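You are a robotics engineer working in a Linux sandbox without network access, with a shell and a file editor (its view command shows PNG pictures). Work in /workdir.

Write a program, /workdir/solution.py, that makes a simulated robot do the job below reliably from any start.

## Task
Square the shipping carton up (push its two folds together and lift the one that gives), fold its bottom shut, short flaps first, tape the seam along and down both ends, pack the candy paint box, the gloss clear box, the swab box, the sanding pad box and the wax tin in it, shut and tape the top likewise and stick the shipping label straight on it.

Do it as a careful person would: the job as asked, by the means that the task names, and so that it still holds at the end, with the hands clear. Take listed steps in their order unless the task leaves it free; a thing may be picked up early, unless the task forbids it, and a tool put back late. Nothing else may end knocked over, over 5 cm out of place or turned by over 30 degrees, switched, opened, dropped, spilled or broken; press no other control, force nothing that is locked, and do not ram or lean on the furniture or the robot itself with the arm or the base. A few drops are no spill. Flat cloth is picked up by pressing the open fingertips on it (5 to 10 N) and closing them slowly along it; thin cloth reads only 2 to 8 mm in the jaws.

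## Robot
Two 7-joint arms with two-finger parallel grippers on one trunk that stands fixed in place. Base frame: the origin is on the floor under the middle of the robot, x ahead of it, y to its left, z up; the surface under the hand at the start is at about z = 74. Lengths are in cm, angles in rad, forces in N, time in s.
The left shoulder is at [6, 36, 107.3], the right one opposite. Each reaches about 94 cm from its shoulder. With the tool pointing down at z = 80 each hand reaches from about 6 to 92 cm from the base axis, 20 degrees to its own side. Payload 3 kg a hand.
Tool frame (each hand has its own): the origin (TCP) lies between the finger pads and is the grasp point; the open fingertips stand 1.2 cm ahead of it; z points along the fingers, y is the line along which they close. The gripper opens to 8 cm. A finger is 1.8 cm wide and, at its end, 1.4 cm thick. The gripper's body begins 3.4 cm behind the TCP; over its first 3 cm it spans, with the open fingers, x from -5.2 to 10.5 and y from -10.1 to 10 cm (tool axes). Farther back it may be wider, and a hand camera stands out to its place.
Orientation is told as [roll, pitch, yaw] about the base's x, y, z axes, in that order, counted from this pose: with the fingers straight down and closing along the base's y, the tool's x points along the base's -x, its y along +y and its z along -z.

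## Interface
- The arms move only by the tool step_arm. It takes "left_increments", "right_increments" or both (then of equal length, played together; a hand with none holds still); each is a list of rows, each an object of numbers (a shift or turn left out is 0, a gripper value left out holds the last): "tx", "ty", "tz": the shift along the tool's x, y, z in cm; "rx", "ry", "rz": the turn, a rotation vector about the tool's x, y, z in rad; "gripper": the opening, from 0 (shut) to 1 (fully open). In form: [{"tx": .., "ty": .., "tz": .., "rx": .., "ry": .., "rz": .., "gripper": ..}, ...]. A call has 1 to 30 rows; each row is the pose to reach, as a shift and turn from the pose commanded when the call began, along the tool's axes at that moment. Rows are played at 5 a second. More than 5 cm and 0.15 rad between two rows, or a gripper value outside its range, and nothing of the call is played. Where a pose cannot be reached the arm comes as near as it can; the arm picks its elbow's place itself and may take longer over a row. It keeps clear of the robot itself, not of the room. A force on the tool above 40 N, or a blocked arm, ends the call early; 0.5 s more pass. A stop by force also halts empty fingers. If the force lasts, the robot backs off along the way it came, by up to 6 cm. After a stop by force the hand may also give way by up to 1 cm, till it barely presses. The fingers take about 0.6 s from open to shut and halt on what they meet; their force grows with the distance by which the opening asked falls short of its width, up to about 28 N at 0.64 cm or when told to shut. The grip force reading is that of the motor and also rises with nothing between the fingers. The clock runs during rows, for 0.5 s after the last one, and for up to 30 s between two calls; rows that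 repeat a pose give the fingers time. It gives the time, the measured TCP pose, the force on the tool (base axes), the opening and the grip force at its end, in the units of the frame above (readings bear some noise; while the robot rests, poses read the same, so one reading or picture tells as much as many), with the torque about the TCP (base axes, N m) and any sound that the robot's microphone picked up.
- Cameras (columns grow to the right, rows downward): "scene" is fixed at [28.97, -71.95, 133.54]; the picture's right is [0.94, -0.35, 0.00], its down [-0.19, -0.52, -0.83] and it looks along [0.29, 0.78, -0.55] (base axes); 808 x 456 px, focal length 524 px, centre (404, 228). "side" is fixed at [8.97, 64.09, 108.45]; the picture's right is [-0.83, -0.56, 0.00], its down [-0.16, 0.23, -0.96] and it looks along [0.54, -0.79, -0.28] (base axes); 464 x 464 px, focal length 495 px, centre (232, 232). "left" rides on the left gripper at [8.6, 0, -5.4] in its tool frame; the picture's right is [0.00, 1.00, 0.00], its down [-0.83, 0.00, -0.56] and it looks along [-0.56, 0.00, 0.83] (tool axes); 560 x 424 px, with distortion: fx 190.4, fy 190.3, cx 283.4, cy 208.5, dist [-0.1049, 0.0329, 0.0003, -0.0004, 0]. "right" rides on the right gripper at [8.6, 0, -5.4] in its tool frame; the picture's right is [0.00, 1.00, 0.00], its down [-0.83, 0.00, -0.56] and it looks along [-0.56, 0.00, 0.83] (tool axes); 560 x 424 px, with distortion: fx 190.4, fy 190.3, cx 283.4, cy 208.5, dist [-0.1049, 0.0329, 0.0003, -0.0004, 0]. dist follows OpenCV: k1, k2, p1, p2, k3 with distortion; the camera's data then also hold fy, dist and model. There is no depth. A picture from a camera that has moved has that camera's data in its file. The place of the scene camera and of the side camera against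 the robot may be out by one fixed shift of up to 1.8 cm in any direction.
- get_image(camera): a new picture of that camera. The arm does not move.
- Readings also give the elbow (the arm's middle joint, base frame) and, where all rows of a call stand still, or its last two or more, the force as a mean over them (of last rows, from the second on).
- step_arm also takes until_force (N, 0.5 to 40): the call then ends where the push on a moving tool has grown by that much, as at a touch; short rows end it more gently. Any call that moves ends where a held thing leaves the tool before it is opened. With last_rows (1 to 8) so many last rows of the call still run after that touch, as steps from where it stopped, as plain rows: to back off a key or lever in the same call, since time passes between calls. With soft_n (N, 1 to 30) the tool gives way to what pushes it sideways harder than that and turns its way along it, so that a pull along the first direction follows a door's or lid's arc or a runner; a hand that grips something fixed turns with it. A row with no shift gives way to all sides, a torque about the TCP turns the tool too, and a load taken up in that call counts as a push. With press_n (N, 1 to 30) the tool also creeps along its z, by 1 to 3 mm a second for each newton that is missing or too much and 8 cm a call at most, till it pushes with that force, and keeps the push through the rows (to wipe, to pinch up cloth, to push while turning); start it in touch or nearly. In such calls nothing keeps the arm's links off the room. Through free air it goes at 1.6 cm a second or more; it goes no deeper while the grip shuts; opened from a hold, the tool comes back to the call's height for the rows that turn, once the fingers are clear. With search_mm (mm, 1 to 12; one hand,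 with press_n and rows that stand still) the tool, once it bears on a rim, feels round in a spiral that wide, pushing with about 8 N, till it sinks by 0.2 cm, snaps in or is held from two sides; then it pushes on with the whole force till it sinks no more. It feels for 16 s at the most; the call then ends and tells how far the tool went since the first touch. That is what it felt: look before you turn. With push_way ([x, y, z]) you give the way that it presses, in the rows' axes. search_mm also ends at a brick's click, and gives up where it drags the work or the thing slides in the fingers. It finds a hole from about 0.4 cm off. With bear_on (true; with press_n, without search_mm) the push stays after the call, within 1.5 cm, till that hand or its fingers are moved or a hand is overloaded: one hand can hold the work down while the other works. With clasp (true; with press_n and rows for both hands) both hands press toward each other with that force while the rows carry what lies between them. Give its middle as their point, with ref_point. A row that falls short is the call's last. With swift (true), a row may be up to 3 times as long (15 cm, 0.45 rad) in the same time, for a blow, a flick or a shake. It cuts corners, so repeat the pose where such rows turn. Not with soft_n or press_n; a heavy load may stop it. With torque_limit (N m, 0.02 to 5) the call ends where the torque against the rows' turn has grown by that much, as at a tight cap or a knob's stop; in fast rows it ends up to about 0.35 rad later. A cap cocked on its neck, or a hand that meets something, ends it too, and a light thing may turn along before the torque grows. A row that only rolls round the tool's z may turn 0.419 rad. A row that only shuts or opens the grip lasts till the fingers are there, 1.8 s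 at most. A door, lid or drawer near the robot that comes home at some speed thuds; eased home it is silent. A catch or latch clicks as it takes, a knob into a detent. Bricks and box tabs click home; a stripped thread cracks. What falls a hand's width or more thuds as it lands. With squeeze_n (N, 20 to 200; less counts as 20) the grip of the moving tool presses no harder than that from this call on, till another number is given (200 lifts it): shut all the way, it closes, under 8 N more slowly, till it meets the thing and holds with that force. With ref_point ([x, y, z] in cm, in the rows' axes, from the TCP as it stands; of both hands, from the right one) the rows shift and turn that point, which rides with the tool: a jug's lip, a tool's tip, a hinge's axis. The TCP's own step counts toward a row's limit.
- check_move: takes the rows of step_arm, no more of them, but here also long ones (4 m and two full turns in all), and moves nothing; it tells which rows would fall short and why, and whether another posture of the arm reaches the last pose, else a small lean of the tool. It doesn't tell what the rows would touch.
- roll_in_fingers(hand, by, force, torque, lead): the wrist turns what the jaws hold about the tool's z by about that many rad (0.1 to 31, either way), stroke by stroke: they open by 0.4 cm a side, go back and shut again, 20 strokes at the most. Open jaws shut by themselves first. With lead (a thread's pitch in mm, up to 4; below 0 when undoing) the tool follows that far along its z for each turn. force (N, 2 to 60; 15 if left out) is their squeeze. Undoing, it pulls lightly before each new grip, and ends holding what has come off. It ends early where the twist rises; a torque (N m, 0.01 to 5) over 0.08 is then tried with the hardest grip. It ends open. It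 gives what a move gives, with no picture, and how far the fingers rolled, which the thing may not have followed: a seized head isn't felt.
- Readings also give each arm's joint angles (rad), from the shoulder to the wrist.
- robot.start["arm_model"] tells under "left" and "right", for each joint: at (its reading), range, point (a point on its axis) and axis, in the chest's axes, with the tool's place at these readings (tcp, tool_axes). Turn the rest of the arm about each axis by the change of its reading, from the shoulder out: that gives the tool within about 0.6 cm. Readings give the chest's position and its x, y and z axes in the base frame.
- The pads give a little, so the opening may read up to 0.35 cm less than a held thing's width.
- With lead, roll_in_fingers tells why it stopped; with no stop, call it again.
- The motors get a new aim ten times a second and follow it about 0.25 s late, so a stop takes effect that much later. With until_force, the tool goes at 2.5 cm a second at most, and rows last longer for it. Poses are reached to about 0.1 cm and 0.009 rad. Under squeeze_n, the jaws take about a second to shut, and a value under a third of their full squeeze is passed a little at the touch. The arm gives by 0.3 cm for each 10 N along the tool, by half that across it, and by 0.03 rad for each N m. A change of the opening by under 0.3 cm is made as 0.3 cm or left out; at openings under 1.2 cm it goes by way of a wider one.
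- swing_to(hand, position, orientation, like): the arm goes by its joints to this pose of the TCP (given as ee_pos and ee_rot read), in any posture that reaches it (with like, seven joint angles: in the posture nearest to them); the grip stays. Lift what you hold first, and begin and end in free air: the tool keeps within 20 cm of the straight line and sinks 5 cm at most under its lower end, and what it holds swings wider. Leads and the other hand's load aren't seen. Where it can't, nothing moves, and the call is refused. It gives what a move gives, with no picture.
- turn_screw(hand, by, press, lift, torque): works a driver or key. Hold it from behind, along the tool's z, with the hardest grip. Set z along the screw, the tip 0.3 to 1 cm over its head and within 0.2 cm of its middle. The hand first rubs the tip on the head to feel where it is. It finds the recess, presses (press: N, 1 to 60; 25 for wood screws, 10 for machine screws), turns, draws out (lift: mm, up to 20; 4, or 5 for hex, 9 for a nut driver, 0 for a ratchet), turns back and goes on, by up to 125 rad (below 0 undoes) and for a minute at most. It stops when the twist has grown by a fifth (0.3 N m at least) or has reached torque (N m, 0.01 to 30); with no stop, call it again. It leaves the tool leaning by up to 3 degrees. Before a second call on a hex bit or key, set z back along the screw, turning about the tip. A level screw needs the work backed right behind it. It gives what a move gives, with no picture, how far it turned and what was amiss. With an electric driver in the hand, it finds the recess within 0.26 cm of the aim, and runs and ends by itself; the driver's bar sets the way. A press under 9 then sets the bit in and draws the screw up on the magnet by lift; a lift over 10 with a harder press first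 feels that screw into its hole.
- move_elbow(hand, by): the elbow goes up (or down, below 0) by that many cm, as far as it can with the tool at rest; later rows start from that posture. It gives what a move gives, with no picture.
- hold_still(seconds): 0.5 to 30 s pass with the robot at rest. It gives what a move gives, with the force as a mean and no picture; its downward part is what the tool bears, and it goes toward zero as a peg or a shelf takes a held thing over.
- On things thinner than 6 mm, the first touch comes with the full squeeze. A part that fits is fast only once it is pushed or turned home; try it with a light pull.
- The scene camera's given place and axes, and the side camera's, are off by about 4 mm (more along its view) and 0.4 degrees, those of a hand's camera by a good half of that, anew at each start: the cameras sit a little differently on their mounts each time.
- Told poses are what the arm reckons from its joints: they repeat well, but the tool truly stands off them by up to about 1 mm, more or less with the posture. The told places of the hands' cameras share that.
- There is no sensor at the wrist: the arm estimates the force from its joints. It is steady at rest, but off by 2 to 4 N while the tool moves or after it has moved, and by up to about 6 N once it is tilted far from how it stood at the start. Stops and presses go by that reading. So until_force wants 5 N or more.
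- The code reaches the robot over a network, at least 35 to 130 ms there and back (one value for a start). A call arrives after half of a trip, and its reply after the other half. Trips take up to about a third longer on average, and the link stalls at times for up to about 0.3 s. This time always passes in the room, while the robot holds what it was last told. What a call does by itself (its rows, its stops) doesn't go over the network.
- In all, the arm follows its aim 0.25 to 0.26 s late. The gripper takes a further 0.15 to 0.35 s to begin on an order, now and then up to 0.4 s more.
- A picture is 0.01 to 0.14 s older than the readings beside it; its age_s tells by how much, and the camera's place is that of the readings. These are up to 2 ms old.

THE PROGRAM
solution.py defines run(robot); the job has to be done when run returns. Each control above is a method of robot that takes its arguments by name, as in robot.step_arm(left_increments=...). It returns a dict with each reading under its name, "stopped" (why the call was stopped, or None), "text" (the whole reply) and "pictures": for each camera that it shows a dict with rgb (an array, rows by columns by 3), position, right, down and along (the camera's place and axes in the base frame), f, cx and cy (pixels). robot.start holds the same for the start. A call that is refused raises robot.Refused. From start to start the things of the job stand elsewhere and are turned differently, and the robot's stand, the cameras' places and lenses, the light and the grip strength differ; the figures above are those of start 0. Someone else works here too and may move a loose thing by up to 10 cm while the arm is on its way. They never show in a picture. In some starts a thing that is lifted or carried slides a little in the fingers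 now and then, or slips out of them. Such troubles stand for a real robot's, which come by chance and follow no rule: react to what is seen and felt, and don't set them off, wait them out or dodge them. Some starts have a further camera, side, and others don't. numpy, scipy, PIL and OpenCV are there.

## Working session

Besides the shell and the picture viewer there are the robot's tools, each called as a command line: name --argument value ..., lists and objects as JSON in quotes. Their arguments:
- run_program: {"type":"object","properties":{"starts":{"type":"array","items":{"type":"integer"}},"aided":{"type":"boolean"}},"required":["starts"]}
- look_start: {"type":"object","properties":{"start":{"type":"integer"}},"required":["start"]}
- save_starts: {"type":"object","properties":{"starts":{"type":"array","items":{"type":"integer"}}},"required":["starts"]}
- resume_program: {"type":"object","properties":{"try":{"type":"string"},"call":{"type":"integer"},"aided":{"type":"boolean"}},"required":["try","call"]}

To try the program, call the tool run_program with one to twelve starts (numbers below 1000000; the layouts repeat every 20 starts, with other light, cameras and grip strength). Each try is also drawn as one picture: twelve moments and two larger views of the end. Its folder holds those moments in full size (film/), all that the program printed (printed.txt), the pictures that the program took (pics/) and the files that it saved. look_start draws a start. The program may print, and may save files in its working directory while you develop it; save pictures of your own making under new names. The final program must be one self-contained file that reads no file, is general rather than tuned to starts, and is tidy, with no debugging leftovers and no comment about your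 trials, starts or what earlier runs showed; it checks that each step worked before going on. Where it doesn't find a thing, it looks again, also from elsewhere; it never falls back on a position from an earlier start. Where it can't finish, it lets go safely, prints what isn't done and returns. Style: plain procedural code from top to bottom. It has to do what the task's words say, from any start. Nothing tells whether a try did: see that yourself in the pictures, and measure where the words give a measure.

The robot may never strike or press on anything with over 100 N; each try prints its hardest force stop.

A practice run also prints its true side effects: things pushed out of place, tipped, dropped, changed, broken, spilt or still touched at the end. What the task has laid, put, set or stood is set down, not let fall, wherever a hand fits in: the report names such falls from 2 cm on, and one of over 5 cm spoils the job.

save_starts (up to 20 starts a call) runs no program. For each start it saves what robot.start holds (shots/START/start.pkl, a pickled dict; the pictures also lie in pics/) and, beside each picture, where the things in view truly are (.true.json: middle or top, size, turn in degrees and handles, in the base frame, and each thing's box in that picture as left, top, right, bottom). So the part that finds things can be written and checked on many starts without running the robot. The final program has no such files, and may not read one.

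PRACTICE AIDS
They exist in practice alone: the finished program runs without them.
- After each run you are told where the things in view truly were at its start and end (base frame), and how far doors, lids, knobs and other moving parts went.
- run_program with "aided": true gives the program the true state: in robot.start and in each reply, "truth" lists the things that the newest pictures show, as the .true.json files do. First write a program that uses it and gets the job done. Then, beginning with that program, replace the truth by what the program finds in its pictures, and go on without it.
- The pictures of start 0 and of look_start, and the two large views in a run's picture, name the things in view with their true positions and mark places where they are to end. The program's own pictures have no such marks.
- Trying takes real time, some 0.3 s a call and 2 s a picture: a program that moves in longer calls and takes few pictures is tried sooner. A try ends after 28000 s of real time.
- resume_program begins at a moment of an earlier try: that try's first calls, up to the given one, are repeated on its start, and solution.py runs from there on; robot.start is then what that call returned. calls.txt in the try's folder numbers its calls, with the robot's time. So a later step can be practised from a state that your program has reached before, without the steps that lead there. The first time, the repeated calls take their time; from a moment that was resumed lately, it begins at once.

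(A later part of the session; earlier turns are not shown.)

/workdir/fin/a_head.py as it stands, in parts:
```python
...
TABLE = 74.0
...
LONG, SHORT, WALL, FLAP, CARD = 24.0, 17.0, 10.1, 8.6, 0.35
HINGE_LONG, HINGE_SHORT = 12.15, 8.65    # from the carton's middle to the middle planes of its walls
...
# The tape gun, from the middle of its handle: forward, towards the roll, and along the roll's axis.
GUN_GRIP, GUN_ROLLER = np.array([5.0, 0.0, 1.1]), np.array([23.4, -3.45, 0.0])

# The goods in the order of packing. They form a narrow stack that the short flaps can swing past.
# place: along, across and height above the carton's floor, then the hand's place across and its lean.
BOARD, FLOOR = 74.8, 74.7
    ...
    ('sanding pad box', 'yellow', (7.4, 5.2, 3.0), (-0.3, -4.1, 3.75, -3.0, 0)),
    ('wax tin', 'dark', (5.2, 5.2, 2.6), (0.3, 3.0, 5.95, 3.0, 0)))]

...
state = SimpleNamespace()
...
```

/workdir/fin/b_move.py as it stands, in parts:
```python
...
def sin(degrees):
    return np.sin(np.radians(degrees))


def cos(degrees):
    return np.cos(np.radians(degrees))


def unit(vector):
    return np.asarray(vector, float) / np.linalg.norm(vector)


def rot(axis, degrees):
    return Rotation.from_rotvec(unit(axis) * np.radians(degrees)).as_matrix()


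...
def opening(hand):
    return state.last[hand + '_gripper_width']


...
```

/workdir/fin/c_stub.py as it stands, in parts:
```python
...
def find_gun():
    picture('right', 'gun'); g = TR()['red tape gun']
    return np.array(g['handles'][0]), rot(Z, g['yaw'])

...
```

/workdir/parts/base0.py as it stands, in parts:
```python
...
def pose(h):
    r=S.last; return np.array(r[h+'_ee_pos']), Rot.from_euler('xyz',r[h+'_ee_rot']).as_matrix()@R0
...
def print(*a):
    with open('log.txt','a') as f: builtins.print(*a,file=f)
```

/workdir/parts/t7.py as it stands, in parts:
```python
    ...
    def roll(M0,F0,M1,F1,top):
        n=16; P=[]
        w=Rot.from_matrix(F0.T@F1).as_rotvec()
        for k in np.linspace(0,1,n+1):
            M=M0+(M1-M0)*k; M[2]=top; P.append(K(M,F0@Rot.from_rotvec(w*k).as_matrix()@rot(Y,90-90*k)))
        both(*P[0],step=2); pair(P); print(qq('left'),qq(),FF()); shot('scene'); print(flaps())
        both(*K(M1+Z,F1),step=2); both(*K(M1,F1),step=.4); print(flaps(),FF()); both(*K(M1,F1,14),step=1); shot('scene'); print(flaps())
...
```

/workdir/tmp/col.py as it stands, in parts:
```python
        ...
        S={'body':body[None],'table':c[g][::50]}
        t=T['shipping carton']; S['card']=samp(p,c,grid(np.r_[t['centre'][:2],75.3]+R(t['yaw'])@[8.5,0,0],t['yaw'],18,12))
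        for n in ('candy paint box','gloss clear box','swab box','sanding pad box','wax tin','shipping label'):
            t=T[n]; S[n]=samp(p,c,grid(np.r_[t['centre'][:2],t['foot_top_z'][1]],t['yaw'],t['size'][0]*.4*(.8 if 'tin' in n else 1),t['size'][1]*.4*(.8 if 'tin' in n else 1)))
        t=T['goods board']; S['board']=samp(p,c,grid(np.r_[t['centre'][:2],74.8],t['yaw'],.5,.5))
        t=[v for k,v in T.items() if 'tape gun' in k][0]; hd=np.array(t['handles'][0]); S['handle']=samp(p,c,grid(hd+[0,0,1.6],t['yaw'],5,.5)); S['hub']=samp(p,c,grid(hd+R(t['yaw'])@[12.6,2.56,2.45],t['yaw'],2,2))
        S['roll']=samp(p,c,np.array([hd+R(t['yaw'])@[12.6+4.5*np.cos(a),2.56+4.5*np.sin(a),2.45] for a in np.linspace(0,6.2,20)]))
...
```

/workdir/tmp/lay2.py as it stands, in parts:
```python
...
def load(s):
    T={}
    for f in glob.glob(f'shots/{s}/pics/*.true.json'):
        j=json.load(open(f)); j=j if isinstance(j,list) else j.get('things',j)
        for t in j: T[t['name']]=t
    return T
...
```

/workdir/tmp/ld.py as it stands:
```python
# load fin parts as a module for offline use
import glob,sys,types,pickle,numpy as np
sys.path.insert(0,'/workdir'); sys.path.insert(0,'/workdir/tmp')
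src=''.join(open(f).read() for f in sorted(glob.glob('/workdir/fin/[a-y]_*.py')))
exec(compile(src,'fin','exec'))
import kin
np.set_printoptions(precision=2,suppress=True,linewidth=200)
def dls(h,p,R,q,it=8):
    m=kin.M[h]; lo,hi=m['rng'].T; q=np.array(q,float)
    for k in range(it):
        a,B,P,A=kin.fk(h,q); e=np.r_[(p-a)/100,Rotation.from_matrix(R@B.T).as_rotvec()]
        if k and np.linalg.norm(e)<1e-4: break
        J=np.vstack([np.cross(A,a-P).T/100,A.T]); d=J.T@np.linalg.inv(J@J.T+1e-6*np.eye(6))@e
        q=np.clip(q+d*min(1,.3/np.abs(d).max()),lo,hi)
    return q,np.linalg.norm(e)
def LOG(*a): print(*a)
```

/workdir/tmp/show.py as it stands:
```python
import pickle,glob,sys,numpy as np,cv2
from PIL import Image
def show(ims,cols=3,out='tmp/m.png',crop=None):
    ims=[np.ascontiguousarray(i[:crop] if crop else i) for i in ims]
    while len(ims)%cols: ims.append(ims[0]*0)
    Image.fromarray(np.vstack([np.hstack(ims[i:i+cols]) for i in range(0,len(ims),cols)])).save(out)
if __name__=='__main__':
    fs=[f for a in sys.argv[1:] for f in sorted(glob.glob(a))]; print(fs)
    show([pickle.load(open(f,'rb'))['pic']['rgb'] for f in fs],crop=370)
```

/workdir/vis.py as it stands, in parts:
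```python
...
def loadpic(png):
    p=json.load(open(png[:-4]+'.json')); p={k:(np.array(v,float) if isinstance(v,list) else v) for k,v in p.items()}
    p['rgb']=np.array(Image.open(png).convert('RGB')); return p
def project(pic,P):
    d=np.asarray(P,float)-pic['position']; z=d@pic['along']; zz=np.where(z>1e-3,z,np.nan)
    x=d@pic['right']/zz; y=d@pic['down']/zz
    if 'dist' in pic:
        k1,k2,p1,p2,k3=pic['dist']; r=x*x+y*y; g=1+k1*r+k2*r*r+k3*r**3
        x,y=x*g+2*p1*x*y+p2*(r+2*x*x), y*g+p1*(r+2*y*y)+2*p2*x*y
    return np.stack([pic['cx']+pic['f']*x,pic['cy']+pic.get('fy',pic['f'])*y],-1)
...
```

```bash
cd /workdir; ./py - <<'E'
import json,glob,pickle
L={}
for s in range(40):
    for f in glob.glob(f'shots/{s}/pics/*.true.json'):
        L.setdefault(s%20,{}).update({t['name']:t for t in json.load(open(f))['things']})
pickle.dump(L,open('tmp/layouts.pkl','wb'))
for s,T in L.items():
    c=T['shipping carton']; g=T.get('red tape gun',{}); print(s,c['centre'],c['yaw'],g.get('handles'),g.get('yaw'),T['shipping label']['centre'],T['shipping label']['yaw'],T['wax tin']['centre'],T['swab box']['yaw'])
s=open('tmp/col.py').read()
s=s.replace("    T={}\n","    T=dict(pickle.load(open('tmp/layouts.pkl','rb'))[s%20])\n")
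s=s.replace("        t=[v for k,v in T.items() if 'tape gun' in k][0]; hd","        if 'red tape gun' not in T or 'goods board' not in T: continue\n        t=T['red tape gun']; hd").replace("t=T['goods board']; S","t=T.get('goods board',t); S")
open('tmp/col.py','w').write(s)
E
./py tmp/col.py
```

```text
0 [53.0, -6.8, 74.2] -113.0 [[40.3, -47.9, 76.9]] 4.0 [68.5, -29.9, 81.5] -95.0 [62.1, 14.9, 76.1] 0.0
1 [43.8, -8.6, 74.2] -90.0 [[41.1, -45.9, 76.9]] -1.0 [71.5, -27.0, 81.5] -104.0 [62.8, 14.5, 76.1] -1.0
2 [45.4, -9.1, 74.2] -97.0 None None [69.0, -29.7, 81.5] -84.0 [61.1, 13.2, 76.1] -11.0
3 [46.2, -11.1, 74.2] -90.0 [[41.5, -50.0, 76.9]] 4.0 [67.9, -29.1, 81.5] -97.0 [60.0, 16.0, 76.1] 7.0
4 [45.7, -8.4, 74.2] -78.0 [[39.8, -47.5, 76.9]] 6.0 [69.7, -26.8, 81.5] -96.0 [58.6, 12.6, 76.1] -14.0
5 [47.5, -3.6, 74.2] -87.0 None None [69.6, -28.5, 81.5] -98.0 [62.9, 15.2, 76.1] 0.0
6 [46.6, -7.7, 74.2] -93.0 None None [68.8, -28.1, 81.5] -102.0 [62.1, 14.6, 76.1] 3.0
7 [47.8, -11.1, 74.2] -78.0 [[41.3, -48.9, 76.9]] -2.0 [68.6, -29.7, 81.5] -75.0 [59.0, 15.3, 76.1] 3.0
8 [43.8, -7.2, 74.2] -95.0 [[41.1, -48.6, 76.9]] 11.0 [71.5, -27.8, 81.5] -78.0 [62.8, 14.9, 76.1] 1.0
9 [44.2, -4.5, 74.2] -88.0 [[41.3, -47.1, 76.9]] 4.0 [69.8, -27.3, 81.5] -103.0 [59.1, 15.3, 76.1] 2.0
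10 [44.8, -7.5, 74.2] -96.0 [[41.5, -46.7, 76.9]] -6.0 [66.9, -27.2, 81.5] -95.0 [60.6, 13.1, 76.1] -7.0
11 [45.3, -7.9, 74.2] -100.0 None None [68.3, -27.9, 81.5] -104.0 [61.0, 16.3, 76.1] 8.0
12 [46.5, -9.3, 74.2] -91.0 [[40.9, -48.0, 76.9]] 4.0 [68.6, -28.7, 81.5] -83.0 [59.5, 15.8, 76.1] 2.0
13 [48.1, -6.5, 74.2] -90.0 None None [69.0, -28.0, 81.5] -90.0 [60.8, 15.0, 76.1] 0.0
14 [48.1, -6.5, 74.2] -90.0 [[41.4, -48.5, 76.9]] 5.0 [69.0, -28.0, 81.5] -90.0 [60.8, 15.0, 76.1] 0.0
15 [48.1, -6.5, 74.2] -90.0 [[41.4, -48.5, 76.9]] 5.0 [69.0, -28.0, 81.5] -90.0 [60.8, 15.0, 76.1] 0.0
16 [48.1, -6.5, 74.2] -90.0 None None [69.0, -28.0, 81.5] -90.0 [60.8, 15.0, 76.1] 0.0
17 [48.1, -6.5, 74.2] -90.0 [[41.4, -48.5, 76.9]] 5.0 [69.0, -28.0, 81.5] -90.0 [60.8, 15.0, 76.1] 0.0
18 [48.1, -6.5, 74.2] -90.0 [[41.4, -48.5, 76.9]] 5.0 [69.0, -28.0, 81.5] -90.0 [60.8, 15.0, 76.1] 0.0
19 [48.1, -6.5, 74.2] -90.0 [[41.4, -48.5, 76.9]] 5.0 [69.0, -28.0, 81.5] -90.0 [60.8, 15.0, 76.1] 0.0
body             52 raw [-0.   -0.03  5.04] [0.03 0.03 0.11] body [0. 0. 0.] [0. 0. 0.] table [0.24 0.13 0.17] [0.01 0.01 0.06]
table            52 raw [-0.24 -0.15  4.86] [0.04 0.04 0.1 ] body [-0.24 -0.13 -0.17] [0.01 0.01 0.06] table [ 0. -0. -0.] [0. 0. 0.]
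card             52 raw [ 0.17 -0.33  4.94] [0.03 0.04 0.1 ] body [ 0.17 -0.3  -0.1 ] [0.   0.01 0.07] table [ 0.41 -0.17  0.07] [0.01 0.   0.04]
candy paint box  26 raw [0.83 0.06 4.77] [0.24 0.04 0.24] body [ 0.83  0.08 -0.26] [0.24 0.04 0.18] table [ 1.07  0.21 -0.08] [0.24 0.04 0.19]
gloss clear box  43 raw [-0.34  0.31  5.02] [0.12 0.08 0.21] body [-0.34  0.34 -0.01] [0.12 0.07 0.18] table [-0.1   0.46  0.16] [0.12 0.07 0.19]
swab box         31 raw [-0.37 -0.28  4.94] [0.13 0.09 0.17] body [-0.38 -0.25 -0.1 ] [0.13 0.08 0.17] table [-0.14 -0.12  0.09] [0.13 0.08 0.16]
sanding pad box  49 raw [ 0.12 -0.97  4.96] [0.04 0.24 0.13] body [ 0.12 -0.94 -0.08] [0.03 0.24 0.13] table [ 0.36 -0.81  0.1 ] [0.03 0.24 0.13]
wax tin          52 raw [-0.01 -0.04  4.7 ] [0.03 0.04 0.16] body [-0.01 -0.02 -0.33] [0.01 0.02 0.14] table [ 0.23  0.11 -0.16] [0.01 0.02 0.14]
board            41 raw [ 0.17 -0.5   4.59] [0.04 0.37 0.14] body [ 0.17 -0.48 -0.44] [0.03 0.37 0.14] table [ 0.41 -0.35 -0.27] [0.03 0.37 0.12]
shipping label   47 raw [-0.  -0.   5.5] [0.03 0.02 0.05] body [-0.    0.02  0.47] [0.02 0.02 0.09] table [0.24 0.15 0.64] [0.02 0.03 0.08]
handle           23 raw [ 0.99 -0.12  4.56] [0.04 0.04 0.1 ] body [ 0.99 -0.09 -0.46] [0.03 0.01 0.06] table [ 1.22  0.03 -0.3 ] [0.03 0.01 0.03]
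hub              26 raw [ 0.92 -0.09  4.65] [0.07 0.04 0.11] body [ 0.92 -0.06 -0.38] [0.07 0.02 0.09] table [ 1.15  0.06 -0.22] [0.07 0.02 0.07]
roll             26 raw [ 0.35 -0.67  4.81] [0.04 0.11 0.12] body [ 0.36 -0.64 -0.23] [0.02 0.1  0.09] table [ 0.59 -0.51 -0.07] [0.03 0.1  0.07]
```

```bash
cd /workdir; mv fin/c_stub.py parts/c_stub.py; cat > fin/c_look.py <<'E'
# ---------------------------------------------------------------- matching outlines in the hand cameras' pictures

def ramp(values, low, high):
    return np.clip((values - low) / (high - low), 0, 1)


# How much a pixel is of a colour, from the logarithms of red / green, blue / green and its brightness.
COLOURS = {
    'card': lambda r, b, light: ramp(r - b, 0.17, 0.33) * ramp(r, 0.0, 0.08),
    'red': lambda r, b, light: ramp(r + b, 0.12, 0.4) * ramp(r, 0.1, 0.25),
    'blue': lambda r, b, light: ramp(b - r, 0.15, 0.45) * ramp(b, 0.0, 0.1),
    'green': lambda r, b, light: ramp(-r, 0.26, 0.38) * ramp(-b, 0.0, 0.1),
    'yellow': lambda r, b, light: ramp(-b - 1.5 * np.abs(r - 0.08), 0.25, 0.5),
    'grey': lambda r, b, light: ramp(np.hypot(r, b), 0.2, 0.1),
    'white': lambda r, b, light: ramp(np.hypot(r, b), 0.2, 0.12) * ramp(light, -0.2, 0.25),
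}


def log_colours(picture):
    return np.log(cv2.GaussianBlur(picture['rgb'].astype(np.float32), (0, 0), 0.7) + 4)


def grey_of(picture):
    """The colour that a camera gives the grey body of its own hand."""
    return np.median(log_colours(picture)[380:420, 100:460], axis=(0, 1))


def view_from(picture, grey, width):
    """A picture's true colours, the part that the hand (open by width) leaves free, and the camera's pose."""
    red, green, blue = np.moveaxis(log_colours(picture) - grey, 2, 0)
    rows, columns = np.indices(red.shape)
    free = (rows < 256) | (rows < 352) & (np.abs(columns - picture['cx']) < 9 * width - 6)
    return SimpleNamespace(lens=picture, colours=(red - green, blue - green, (red + green + blue) / 3),
                           free=free.astype(np.float32), position=np.array(picture['position']),
                           frame=np.column_stack([picture['right'], picture['down'], picture['along']]))


def look(hand):
    picture = state.robot.get_image(camera=hand)['pictures'][hand]
    KEEP(hand, picture)
    return view_from(picture, state.grey[hand], opening(hand))


def on_screen(view, points):
    """Where points fall on the plane one unit in front of the camera."""
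    local = (points - view.position) @ view.frame
    return local[..., :2] / np.maximum(local[..., 2:], 0.5)


def sample(view, image, points):
    """An image's values where the camera sees these points (an array of n x m x 3), 0 outside it."""
    lens, flat = view.lens, on_screen(view, points)
    squared = (flat ** 2).sum(axis=-1, keepdims=True)
    bent = flat * (1 + lens['dist'][0] * squared + lens['dist'][1] * squared ** 2)
    pixels = np.clip(bent * [lens['f'], lens['fy']] + [lens['cx'], lens['cy']], -9, 9999)
    return cv2.remap(image, pixels.astype(np.float32), None, cv2.INTER_LINEAR)


def prism(outline, low, high):
    """The faces of an upright prism."""
    bottom, top = (np.array([[*corner, z] for corner in outline]) for z in (low, high))
    return [bottom, top] + [np.array([bottom[k - 1], bottom[k], top[k], top[k - 1]]) for k in range(len(outline))]


def block(half_x, half_y, low, high, x=0.0):
    return prism([(x - half_x, -half_y), (x + half_x, -half_y), (x + half_x, half_y), (x - half_x, half_y)], low, high)


def drum(radius, low, high, x=0.0, y=0.0):
    return prism([(x + radius * cos(angle), y + radius * sin(angle)) for angle in range(0, 360, 15)], low, high)


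def placed(points, places):
    """Points (n x 3) turned and shifted to each of the places (x, y, yaw)."""
    x, y, yaw = np.atleast_2d(places).T[..., None]
    u, v, w = points.T
    return np.stack([x + u * cos(yaw) - v * sin(yaw), y + u * sin(yaw) + v * cos(yaw), w + 0 * x], axis=-1)


def outline(view, faces, place, spacing):
    """Points on the outline of the faces as the camera sees them at a place, and the way outward from each."""
    eye = rot(Z, -place[2]) @ (view.position - [place[0], place[1], 0])
    edges = {tuple(sorted((tuple(face[k - 1]), tuple(face[k])))) for face in faces for k in range(len(face))}
    points, normals = [], []
    for start, end in np.array(sorted(edges)):
        count = int(np.ceil(np.linalg.norm(end - start) / spacing))
        points += [start + (end - start) * (k + 0.5) / count for k in range(count)] * 2
        normal = unit(np.cross(end - start, start - eye))
        normals += [normal] * count + [-normal] * count
    points, normals = np.array(points), np.array(normals)
    probes = on_screen(view, placed(points + normals * 0.01, place)[0])
    covered = np.zeros(len(points), bool)
    for face in faces:
        corners = on_screen(view, placed(face, place)[0])
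        sides, spokes = np.roll(corners, -1, axis=0) - corners, probes[:, None] - corners
        turns = sides[:, 0] * spokes[..., 1] - sides[:, 1] * spokes[..., 0]
        covered |= (turns > 0).all(axis=1) | (turns < 0).all(axis=1)
    return points[~covered], normals[~covered]


def contrast(view, image, points, normals, places, depth):
    """For each place, how many of the outline's points have the colour inside them and not outside."""
    total = []
    for some in np.array_split(places, 1 + len(places) // 2000):
        step = sum(sample(view, image, placed(points - normals * gap, some))
                   - sample(view, image, placed(points + normals * gap, some)) for gap in (depth / 2.5, depth)) / 2
        total.append((step * sample(view, view.free, placed(points, some))).sum(axis=1))
    return np.concatenate(total)


def match(views, colour, faces, guess, reach, turn, step=1.0):
    """The place (x, y, yaw), within reach and turn of a guess, where the faces' outline fits a colour's edges best,
    and the share of that outline which shows there."""
    images = [COLOURS[colour](*view.colours).astype(np.float32) for view in views]
    radius = max(np.hypot(face[:, 0], face[:, 1]).max() for face in faces)
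    place, shifts, turns = np.array(guess, float), int(reach / step), int(np.radians(turn) * radius / step)
    while step > 0.03:
        grid = np.mgrid[-shifts:shifts + 1, -shifts:shifts + 1, -turns:turns + 1].reshape(3, -1).T
        places = place + grid * [step, step, np.degrees(step / radius)]
        outlines = [outline(view, faces, place, radius / 12) for view in views]
        score = sum(contrast(view, image, *edge, places, max(1.5 * step, 0.4))
                    for view, image, edge in zip(views, images, outlines))
        place, step, shifts, turns = places[score.argmax()], step / 2, 2, 2 if turn else 0
    count = sum(len(points) for points, _ in outlines)
    shown = sum(sample(view, view.free, placed(points, place)).sum() for view, (points, _) in zip(views, outlines))
    return place, score.max() / max(shown, 0.7 * count)


# ---------------------------------------------------------------- the shapes of things

FLAT_SHAPE = block(13.65, 20.65, TABLE, TABLE + 0.7)
GUN_SHAPE = block(7.0, 1.1, GUN_HEIGHT - 1.5, GUN_HEIGHT + 1.5) + drum(3.6, GUN_HEIGHT + 2.4, GUN_HEIGHT + 2.5, 12.6, 2.56)
LABEL_SHAPE = block(5.7, 3.8, LABEL_HEIGHT, LABEL_HEIGHT)[:1]


def lying_shape(angle):
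    """The carton on one long wall, its short walls raised by angle."""
    lean = np.array([-cos(angle), sin(angle)]) * HINGE_SHORT
    corners = [side * np.array([HINGE_LONG + CARD / 2, 0]) + level * (lean + [0, CARD / 2]) + [0, TABLE + CARD / 2 + lean[1]]
               for side, level in ((-1, -1), (1, -1), (1, 1), (-1, 1))]
    return [face[:, [2, 0, 1]] for face in prism(corners, -13.65, 13.65)]


def standing_shape(top, short, long):
    """The standing carton with its upper short and long flaps folded inward by these angles."""
    faces = block(HINGE_SHORT + 0.1, HINGE_LONG + 0.1, TABLE, top - 0.2)
    for out, half, hinge, drop, angle in ((X, 11.9, HINGE_SHORT, 0.2, long), (Y, 8.2, HINGE_LONG, 0.55, short)):
        for side in (out, -out):
            root, wide = side * (hinge + 0.15) + Z * (top - drop), np.cross(Z, side) * half
            end = root + FLAP * (Z * cos(angle) - side * sin(angle))
            faces.append(np.array([root - wide, root + wide, end + wide, end - wide]))
    return faces


def good_shape(good, base=BOARD):
    length, width, height = good.size
    if length == width:
        return drum(width / 2, base + height - 0.3, base + height)
    return block(length / 2, width / 2, base, base + height)


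E
./py - <<'E'
s=open('/workdir/fin/a_head.py').read()
s=s.replace("('wax tin', 'dark'","('wax tin', 'grey'")
s=s.replace("GUN_GRIP, GUN_ROLLER = np.array([5.0, 0.0, 1.1]), np.array([23.4, -3.45, 0.0])\n","GUN_GRIP, GUN_ROLLER = np.array([5.0, 0.0, 1.1]), np.array([23.4, -3.45, 0.0])\nGUN_HEIGHT, LABEL_HEIGHT = 76.9, 81.5    # the lying gun's handle, and the label on its feeder\n")
open('/workdir/fin/a_head.py','w').write(s)
E
cat > tmp/vt.py <<'E'
exec(open('/workdir/tmp/ld.py').read())
import time,json
from show import show
from vis import loadpic,project
LAY=pickle.load(open('/workdir/tmp/layouts.pkl','rb'))
def grey_for(s,h): return grey_of(loadpic(f'/workdir/shots/{s}/pics/000_{h}.png'))
def ld(f,w=8):
    d=pickle.load(open(f,'rb')); s=int(f.split('_start')[1].split('/')[0])
    v=view_from(d['pic'],d['grey'] if 'grey' in d else grey_for(s,d['hand']),d.get('width',w)); v.T={t['name']:t for t in d['truth'] or []}; v.d=d; return v
def draw(v,faces,place,colour=None):
    im=v.lens['rgb'].copy()
    if colour: im=(im*(0.35+0.65*COLOURS[colour](*v.colours)[...,None])).astype(np.uint8)
    P,_=outline(v,faces,place,0.3)
    for u in project(v.lens,placed(P,place)[0]):
        if 0<=u[0]<559 and 0<=u[1]<423: im[int(round(u[1])),int(round(u[0]))]=(255,0,255)
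    return im
def true_flat(T):
    c=T['shipping carton']; return np.r_[(np.array(c['centre'])+rot(Z,c['yaw'])@X*8.5)[:2],c['yaw']+90]
def true_carton(T):
    W={n.split()[2]:np.array(t['centre']) for n,t in T.items() if n.endswith('wall')}; c=T.get('shipping carton')
    if 'left' in W and 'right' in W:
        d=W['left']-W['right']; d*=np.sign(d[1]); return np.r_[((W['left']+W['right'])/2)[:2],np.degrees(np.arctan2(-d[0],d[1]))]
    if c and 'back' in W: return np.r_[((W['back']+c['centre'])/2)[:2],(c['yaw']+180)%180-90]
    return np.full(3,np.nan)
E
./py - <<'E'
exec(open('tmp/vt.py').read())
ims=[]
for f in sorted(glob.glob('runs/04[37]*/v*flat*')):
    v=ld(f); t=time.time(); p,q=match([v],'card',FLAT_SHAPE,[46,-15,0],13,35)
    print(f,p,round(q,2),p-true_flat(v.T),round(time.time()-t,1)); ims.append(draw(v,FLAT_SHAPE,p,'card'))
ims=ims[:3]
for run,tag,sh in (('047','lying',lying_shape(89)),('047','Bopen',standing_shape(92.9,0,0)),('047','Bshort',standing_shape(92.9,87,0)),('047','Blong',standing_shape(92.9,87,48)),('050','Btaped',standing_shape(92.9,90,90)),('050','upright',standing_shape(84.5,0,0)),('053','Tshort',standing_shape(84.5,87,0)),('053','Tlong',standing_shape(84.5,87,48))):
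    V=[ld(f) for f in sorted(glob.glob(f'runs/{run}*/v*{tag}*'))]; t=time.time()
    p,q=match(V,'card',sh,[48,-12,5],12,30); T={**V[0].T,**V[1].T}
    print(tag,p,round(q,2),p-true_carton(T),round(time.time()-t,1),[match([v],'card',sh,p,1,3,.25)[0]-p for v in V])
    if tag in('lying','Bopen','Blong'): ims+=[draw(v,sh,p,'card') for v in V]
show(ims,crop=370)
E
```

```text
runs/043_start0/v001_flat_right.pkl [ 49.59 -14.59 -23.65] 0.59 [-0.09  0.03 -0.65] 0.7
runs/043_start0/v002_flat_right.pkl [ 44.59 -15.38  -1.01] 0.63 [-0.06 -0.48 -0.01] 0.5
runs/043_start7/v001_flat_right.pkl [ 50.16 -19.88  12.01] 0.68 [ 0.59 -0.46  0.01] 0.7
runs/043_start7/v002_flat_right.pkl [ 45.47 -15.91   0.22] 0.6 [ 0.67 -0.81  0.22] 0.5
runs/047_start4/v001_flat_right.pkl [ 47.31 -17.12  11.5 ] 0.65 [-0.15 -0.41 -0.5 ] 0.5
runs/047_start4/v002_flat_right.pkl [ 44.69 -15.75   0.  ] 0.63 [-0.01 -0.55  0.  ] 0.5
lying [ 44.59 -18.09  -0.42] 0.53 [-0.11 -0.24 -0.42] 1.0 [array([-0.06, -0.22,  0.58]), array([0.12, 0.22, 0.39])]
Bopen [ 50.88 -10.41  10.23] 0.44 [-0.08 -0.51 -0.39] 1.2 [array([ 0.06, -0.41,  0.83]), array([0.06, 0.03, 0.12])]
Bshort [ 50.91 -10.12  10.35] 0.45 [-0.04 -0.02  0.19] 1.2 [array([-0.03, -0.09,  0.36]), array([-0.03,  0.12, -1.19])]
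Blong [ 50.97 -10.25  10.35] 0.56 [-0.28 -0.05  0.19] 0.8 [array([ 0.  , -0.06,  0.48]), array([ 0.  ,  0.03, -0.83])]
Btaped [ 51.06 -10.38   9.88] 0.72 [-0.14 -0.03 -0.55] 0.6 [array([-0.06, -0.09,  0.71]), array([ 0.03,  0.06, -0.24])]
upright [ 50.97 -10.     9.64] 0.51 [-0.13  0.   -0.29] 1.2 [array([-0.09,  0.  ,  0.36]), array([ 0.03,  0.06, -0.24])]
Tshort [ 50.91 -10.28   9.52] 0.49 [-0.14  0.02 -0.17] 1.2 [array([-0.06, -0.09,  0.48]), array([ 0.03,  0.09, -0.48])]
Tlong [ 50.72 -10.53   9.88] 0.65 [-0.13 -0.03  0.18] 0.7 [array([ 0.  , -0.06,  0.36]), array([ 0.  ,  0.03, -0.48])]
```

View /workdir/tmp/m.png

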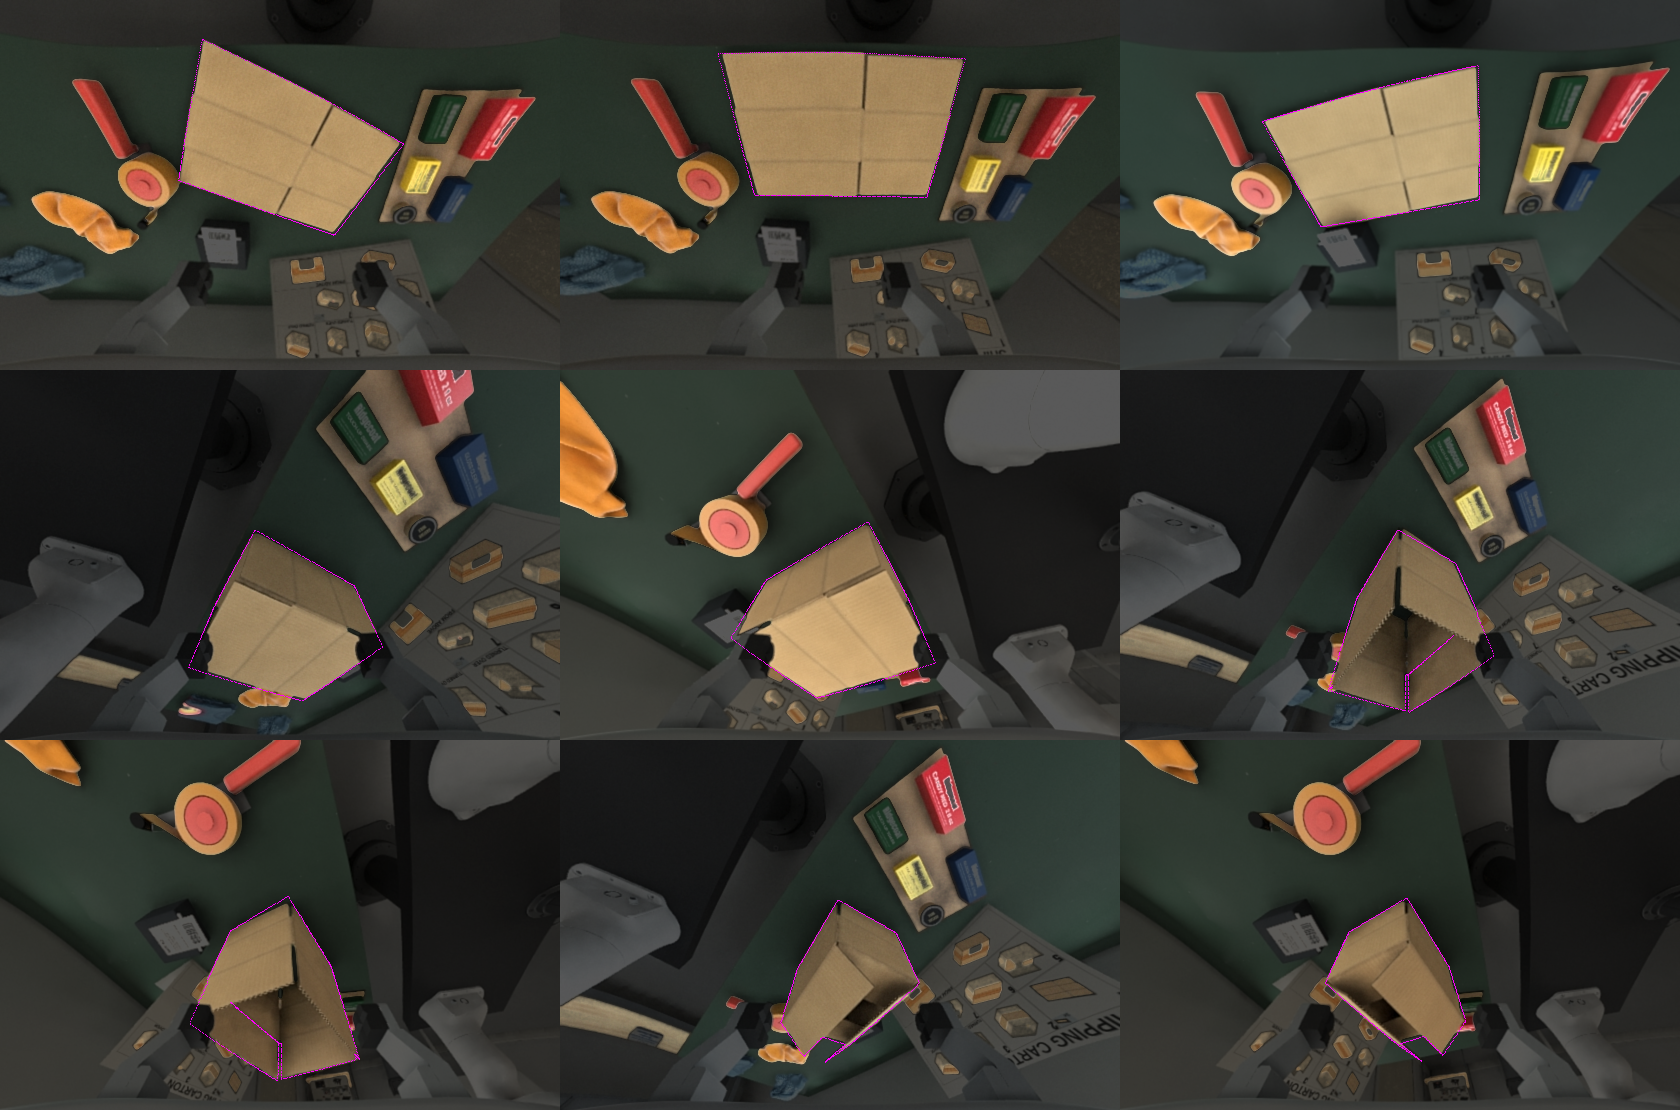

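```bash
cd /workdir; ./py - <<'E'
exec(open('tmp/vt.py').read())
def resid(v,faces,place,colour):
    im=COLOURS[colour](*v.colours).astype(np.float32); P,N=outline(v,faces,place,0.5); s=np.arange(-1.2,1.21,.05)
    prof=np.array([sample(v,im,placed(P+N*k,place))[0] for k in s]).T
    ok=(prof[:,:5].mean(1)>.85)&(prof[:,-5:].mean(1)<.15)&(sample(v,v.free,placed(P,place))[0]>.9)
    return P[ok],N[ok],(prof.sum(1)*.05-1.225)[ok]
for f in sorted(glob.glob('runs/04[37]*/v*flat*')):
    v=ld(f); P,N,r=resid(v,block(13.65,20.65,74.5,74.5)[:1],true_flat(v.T),'card')
    print(f[5:25],[round(float(np.median((r/np.maximum(N@d,.1))[(N@d>.3)&(P@d>(13.6 if d[0] else 20.6))])),2) for d in (X,-X,Y,-Y)])
v=ld('runs/047_start4/v002_flat_right.pkl')
for n,t in v.T.items():
    if 'carton' in n: print(n,t.get('centre'),t.get('size'))
for f in ('runs/047_start4/v005_Bopen_left.pkl','runs/050_start4/v003_upright_left.pkl'):
  for n,t in ld(f).T.items():
    if 'carton' in n: print(n,t.get('centre'),t.get('size'),t.get('foot_top_z'))
E
```

```text
043_start0/v001_flat [-0.02, 0.16, -0.58, -0.01]
043_start0/v002_flat [0.06, 0.12, -0.63, -0.09]
043_start7/v001_flat [0.25, -0.48, -0.83, 0.34]
043_start7/v002_flat [0.82, -0.65, -0.89, 0.21]
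047_start4/v001_flat [-0.06, 0.31, -0.47, -0.08]
047_start4/v002_flat [0.15, 0.07, -0.66, -0.04]
shipping carton [44.7, -6.7, 74.2] [24.0, 10.1, 0.4]
shipping carton inside None [22.8, 15.8]
shipping carton back wall [44.7, -23.7, 75.2] None
shipping carton back bottom flap [35.4, -23.7, 75.2] None
shipping carton left wall [44.7, -3.2, 74.9] None
shipping carton back top flap [54.1, -23.6, 75.2] None
shipping carton right wall [44.8, -27.2, 74.5] None
shipping carton front bottom flap [35.3, -6.7, 74.2] None
shipping carton left bottom flap [35.7, -3.2, 74.9] None
shipping carton [42.3, -10.7, 87.6] [24.0, 10.1, 0.4] [82.6, 92.7]
shipping carton inside None [22.8, 15.8] None
shipping carton left bottom flap [48.7, 2.1, 96.6] None None
shipping carton right bottom flap [53.1, -21.9, 96.6] None None
shipping carton front bottom flap [42.3, -10.7, 97.0] None None
shipping carton left wall [48.7, 2.1, 87.6] None None
shipping carton right wall [53.2, -21.9, 87.6] None None
shipping carton back bottom flap [59.6, -9.1, 97.0] None None
shipping carton left top flap [48.7, 2.1, 78.7] None None
shipping carton right top flap [53.1, -21.9, 78.7] None None
shipping carton [59.7, -8.5, 79.2] [24.0, 10.1, 0.4] [74.2, 84.3]
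shipping carton inside None [22.8, 15.8] None
shipping carton left top flap [49.0, 2.0, 88.2] None None
shipping carton right top flap [53.2, -22.0, 88.2] None None
shipping carton back top flap [42.6, -11.5, 88.6] None None
shipping carton front top flap [59.6, -8.5, 88.6] None None
shipping carton left wall [49.0, 2.0, 79.2] None None
shipping carton right wall [53.2, -22.0, 79.2] None None
shipping carton back wall [42.6, -11.5, 79.2] None None
shipping carton left bottom flap [49.8, -2.3, 74.6] None None
```

```bash
cd /workdir; ls; ls fin parts tmp; wc -l fin/*.py parts/c_stub.py parts/am.py; cat mk2.sh logs.sh
```

```text
__pycache__
crop.sh
fin
kin.py
last.sh
logs.sh
mk.sh
mk2.sh
mont.py
parts
pics
py
runs
shots
show.sh
solution.py
start0
tmp
vis.py
fin:
a_head.py
b_move.py
c_look.py
d_square.py
dev.py
e_flaps.py
f_tape.py
g_pack.py
h_label.py
t1.py
t2.py
tc.py

parts:
am.py
arm.py
base0.py
c_stub.py
h2.py
h3.py
sq.py
t1.py
t10.py
t2.py
t3.py
t4.py
t5.py
t6.py
t6head.txt
t7.py
t8.py
t9.py

tmp:
a.png
b.png
col.py
g1.py
g2.py
k.py
k1.py
k2.py
k3.py
k4.py
k5.py
k6.py
k7.py
k8.py
lay.py
lay2.py
layouts.pkl
ld.py
m.png
m1.png
m2.png
ov.py
ret.py
show.py
vt.py
   63 fin/a_head.py
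  201 fin/b_move.py
  161 fin/c_look.py
  176 fin/d_square.py
   40 fin/dev.py
   50 fin/e_flaps.py
   94 fin/f_tape.py
   43 fin/g_pack.py
   51 fin/h_label.py
   23 fin/t1.py
   28 fin/t2.py
   12 fin/tc.py
   54 parts/c_stub.py
    1 parts/am.py
  997 total
#!/bin/bash
# dev build: fin parts + dev helpers + test main
cd /workdir; cat fin/[a-y]_*.py parts/am.py fin/dev.py $(for f in "$@"; do echo fin/$f.py; done) > solution.py; python3 -m py_compile solution.py
#!/bin/bash
cd /workdir; for d in $(ls -d runs/* | sort -V | tail -${1:-1}); do echo "== $d"; cut -c1-${W:-200} $d/log.txt; grep -v '^$' $d/printed.txt | tail -${P:-4} | cut -c1-300; done
```

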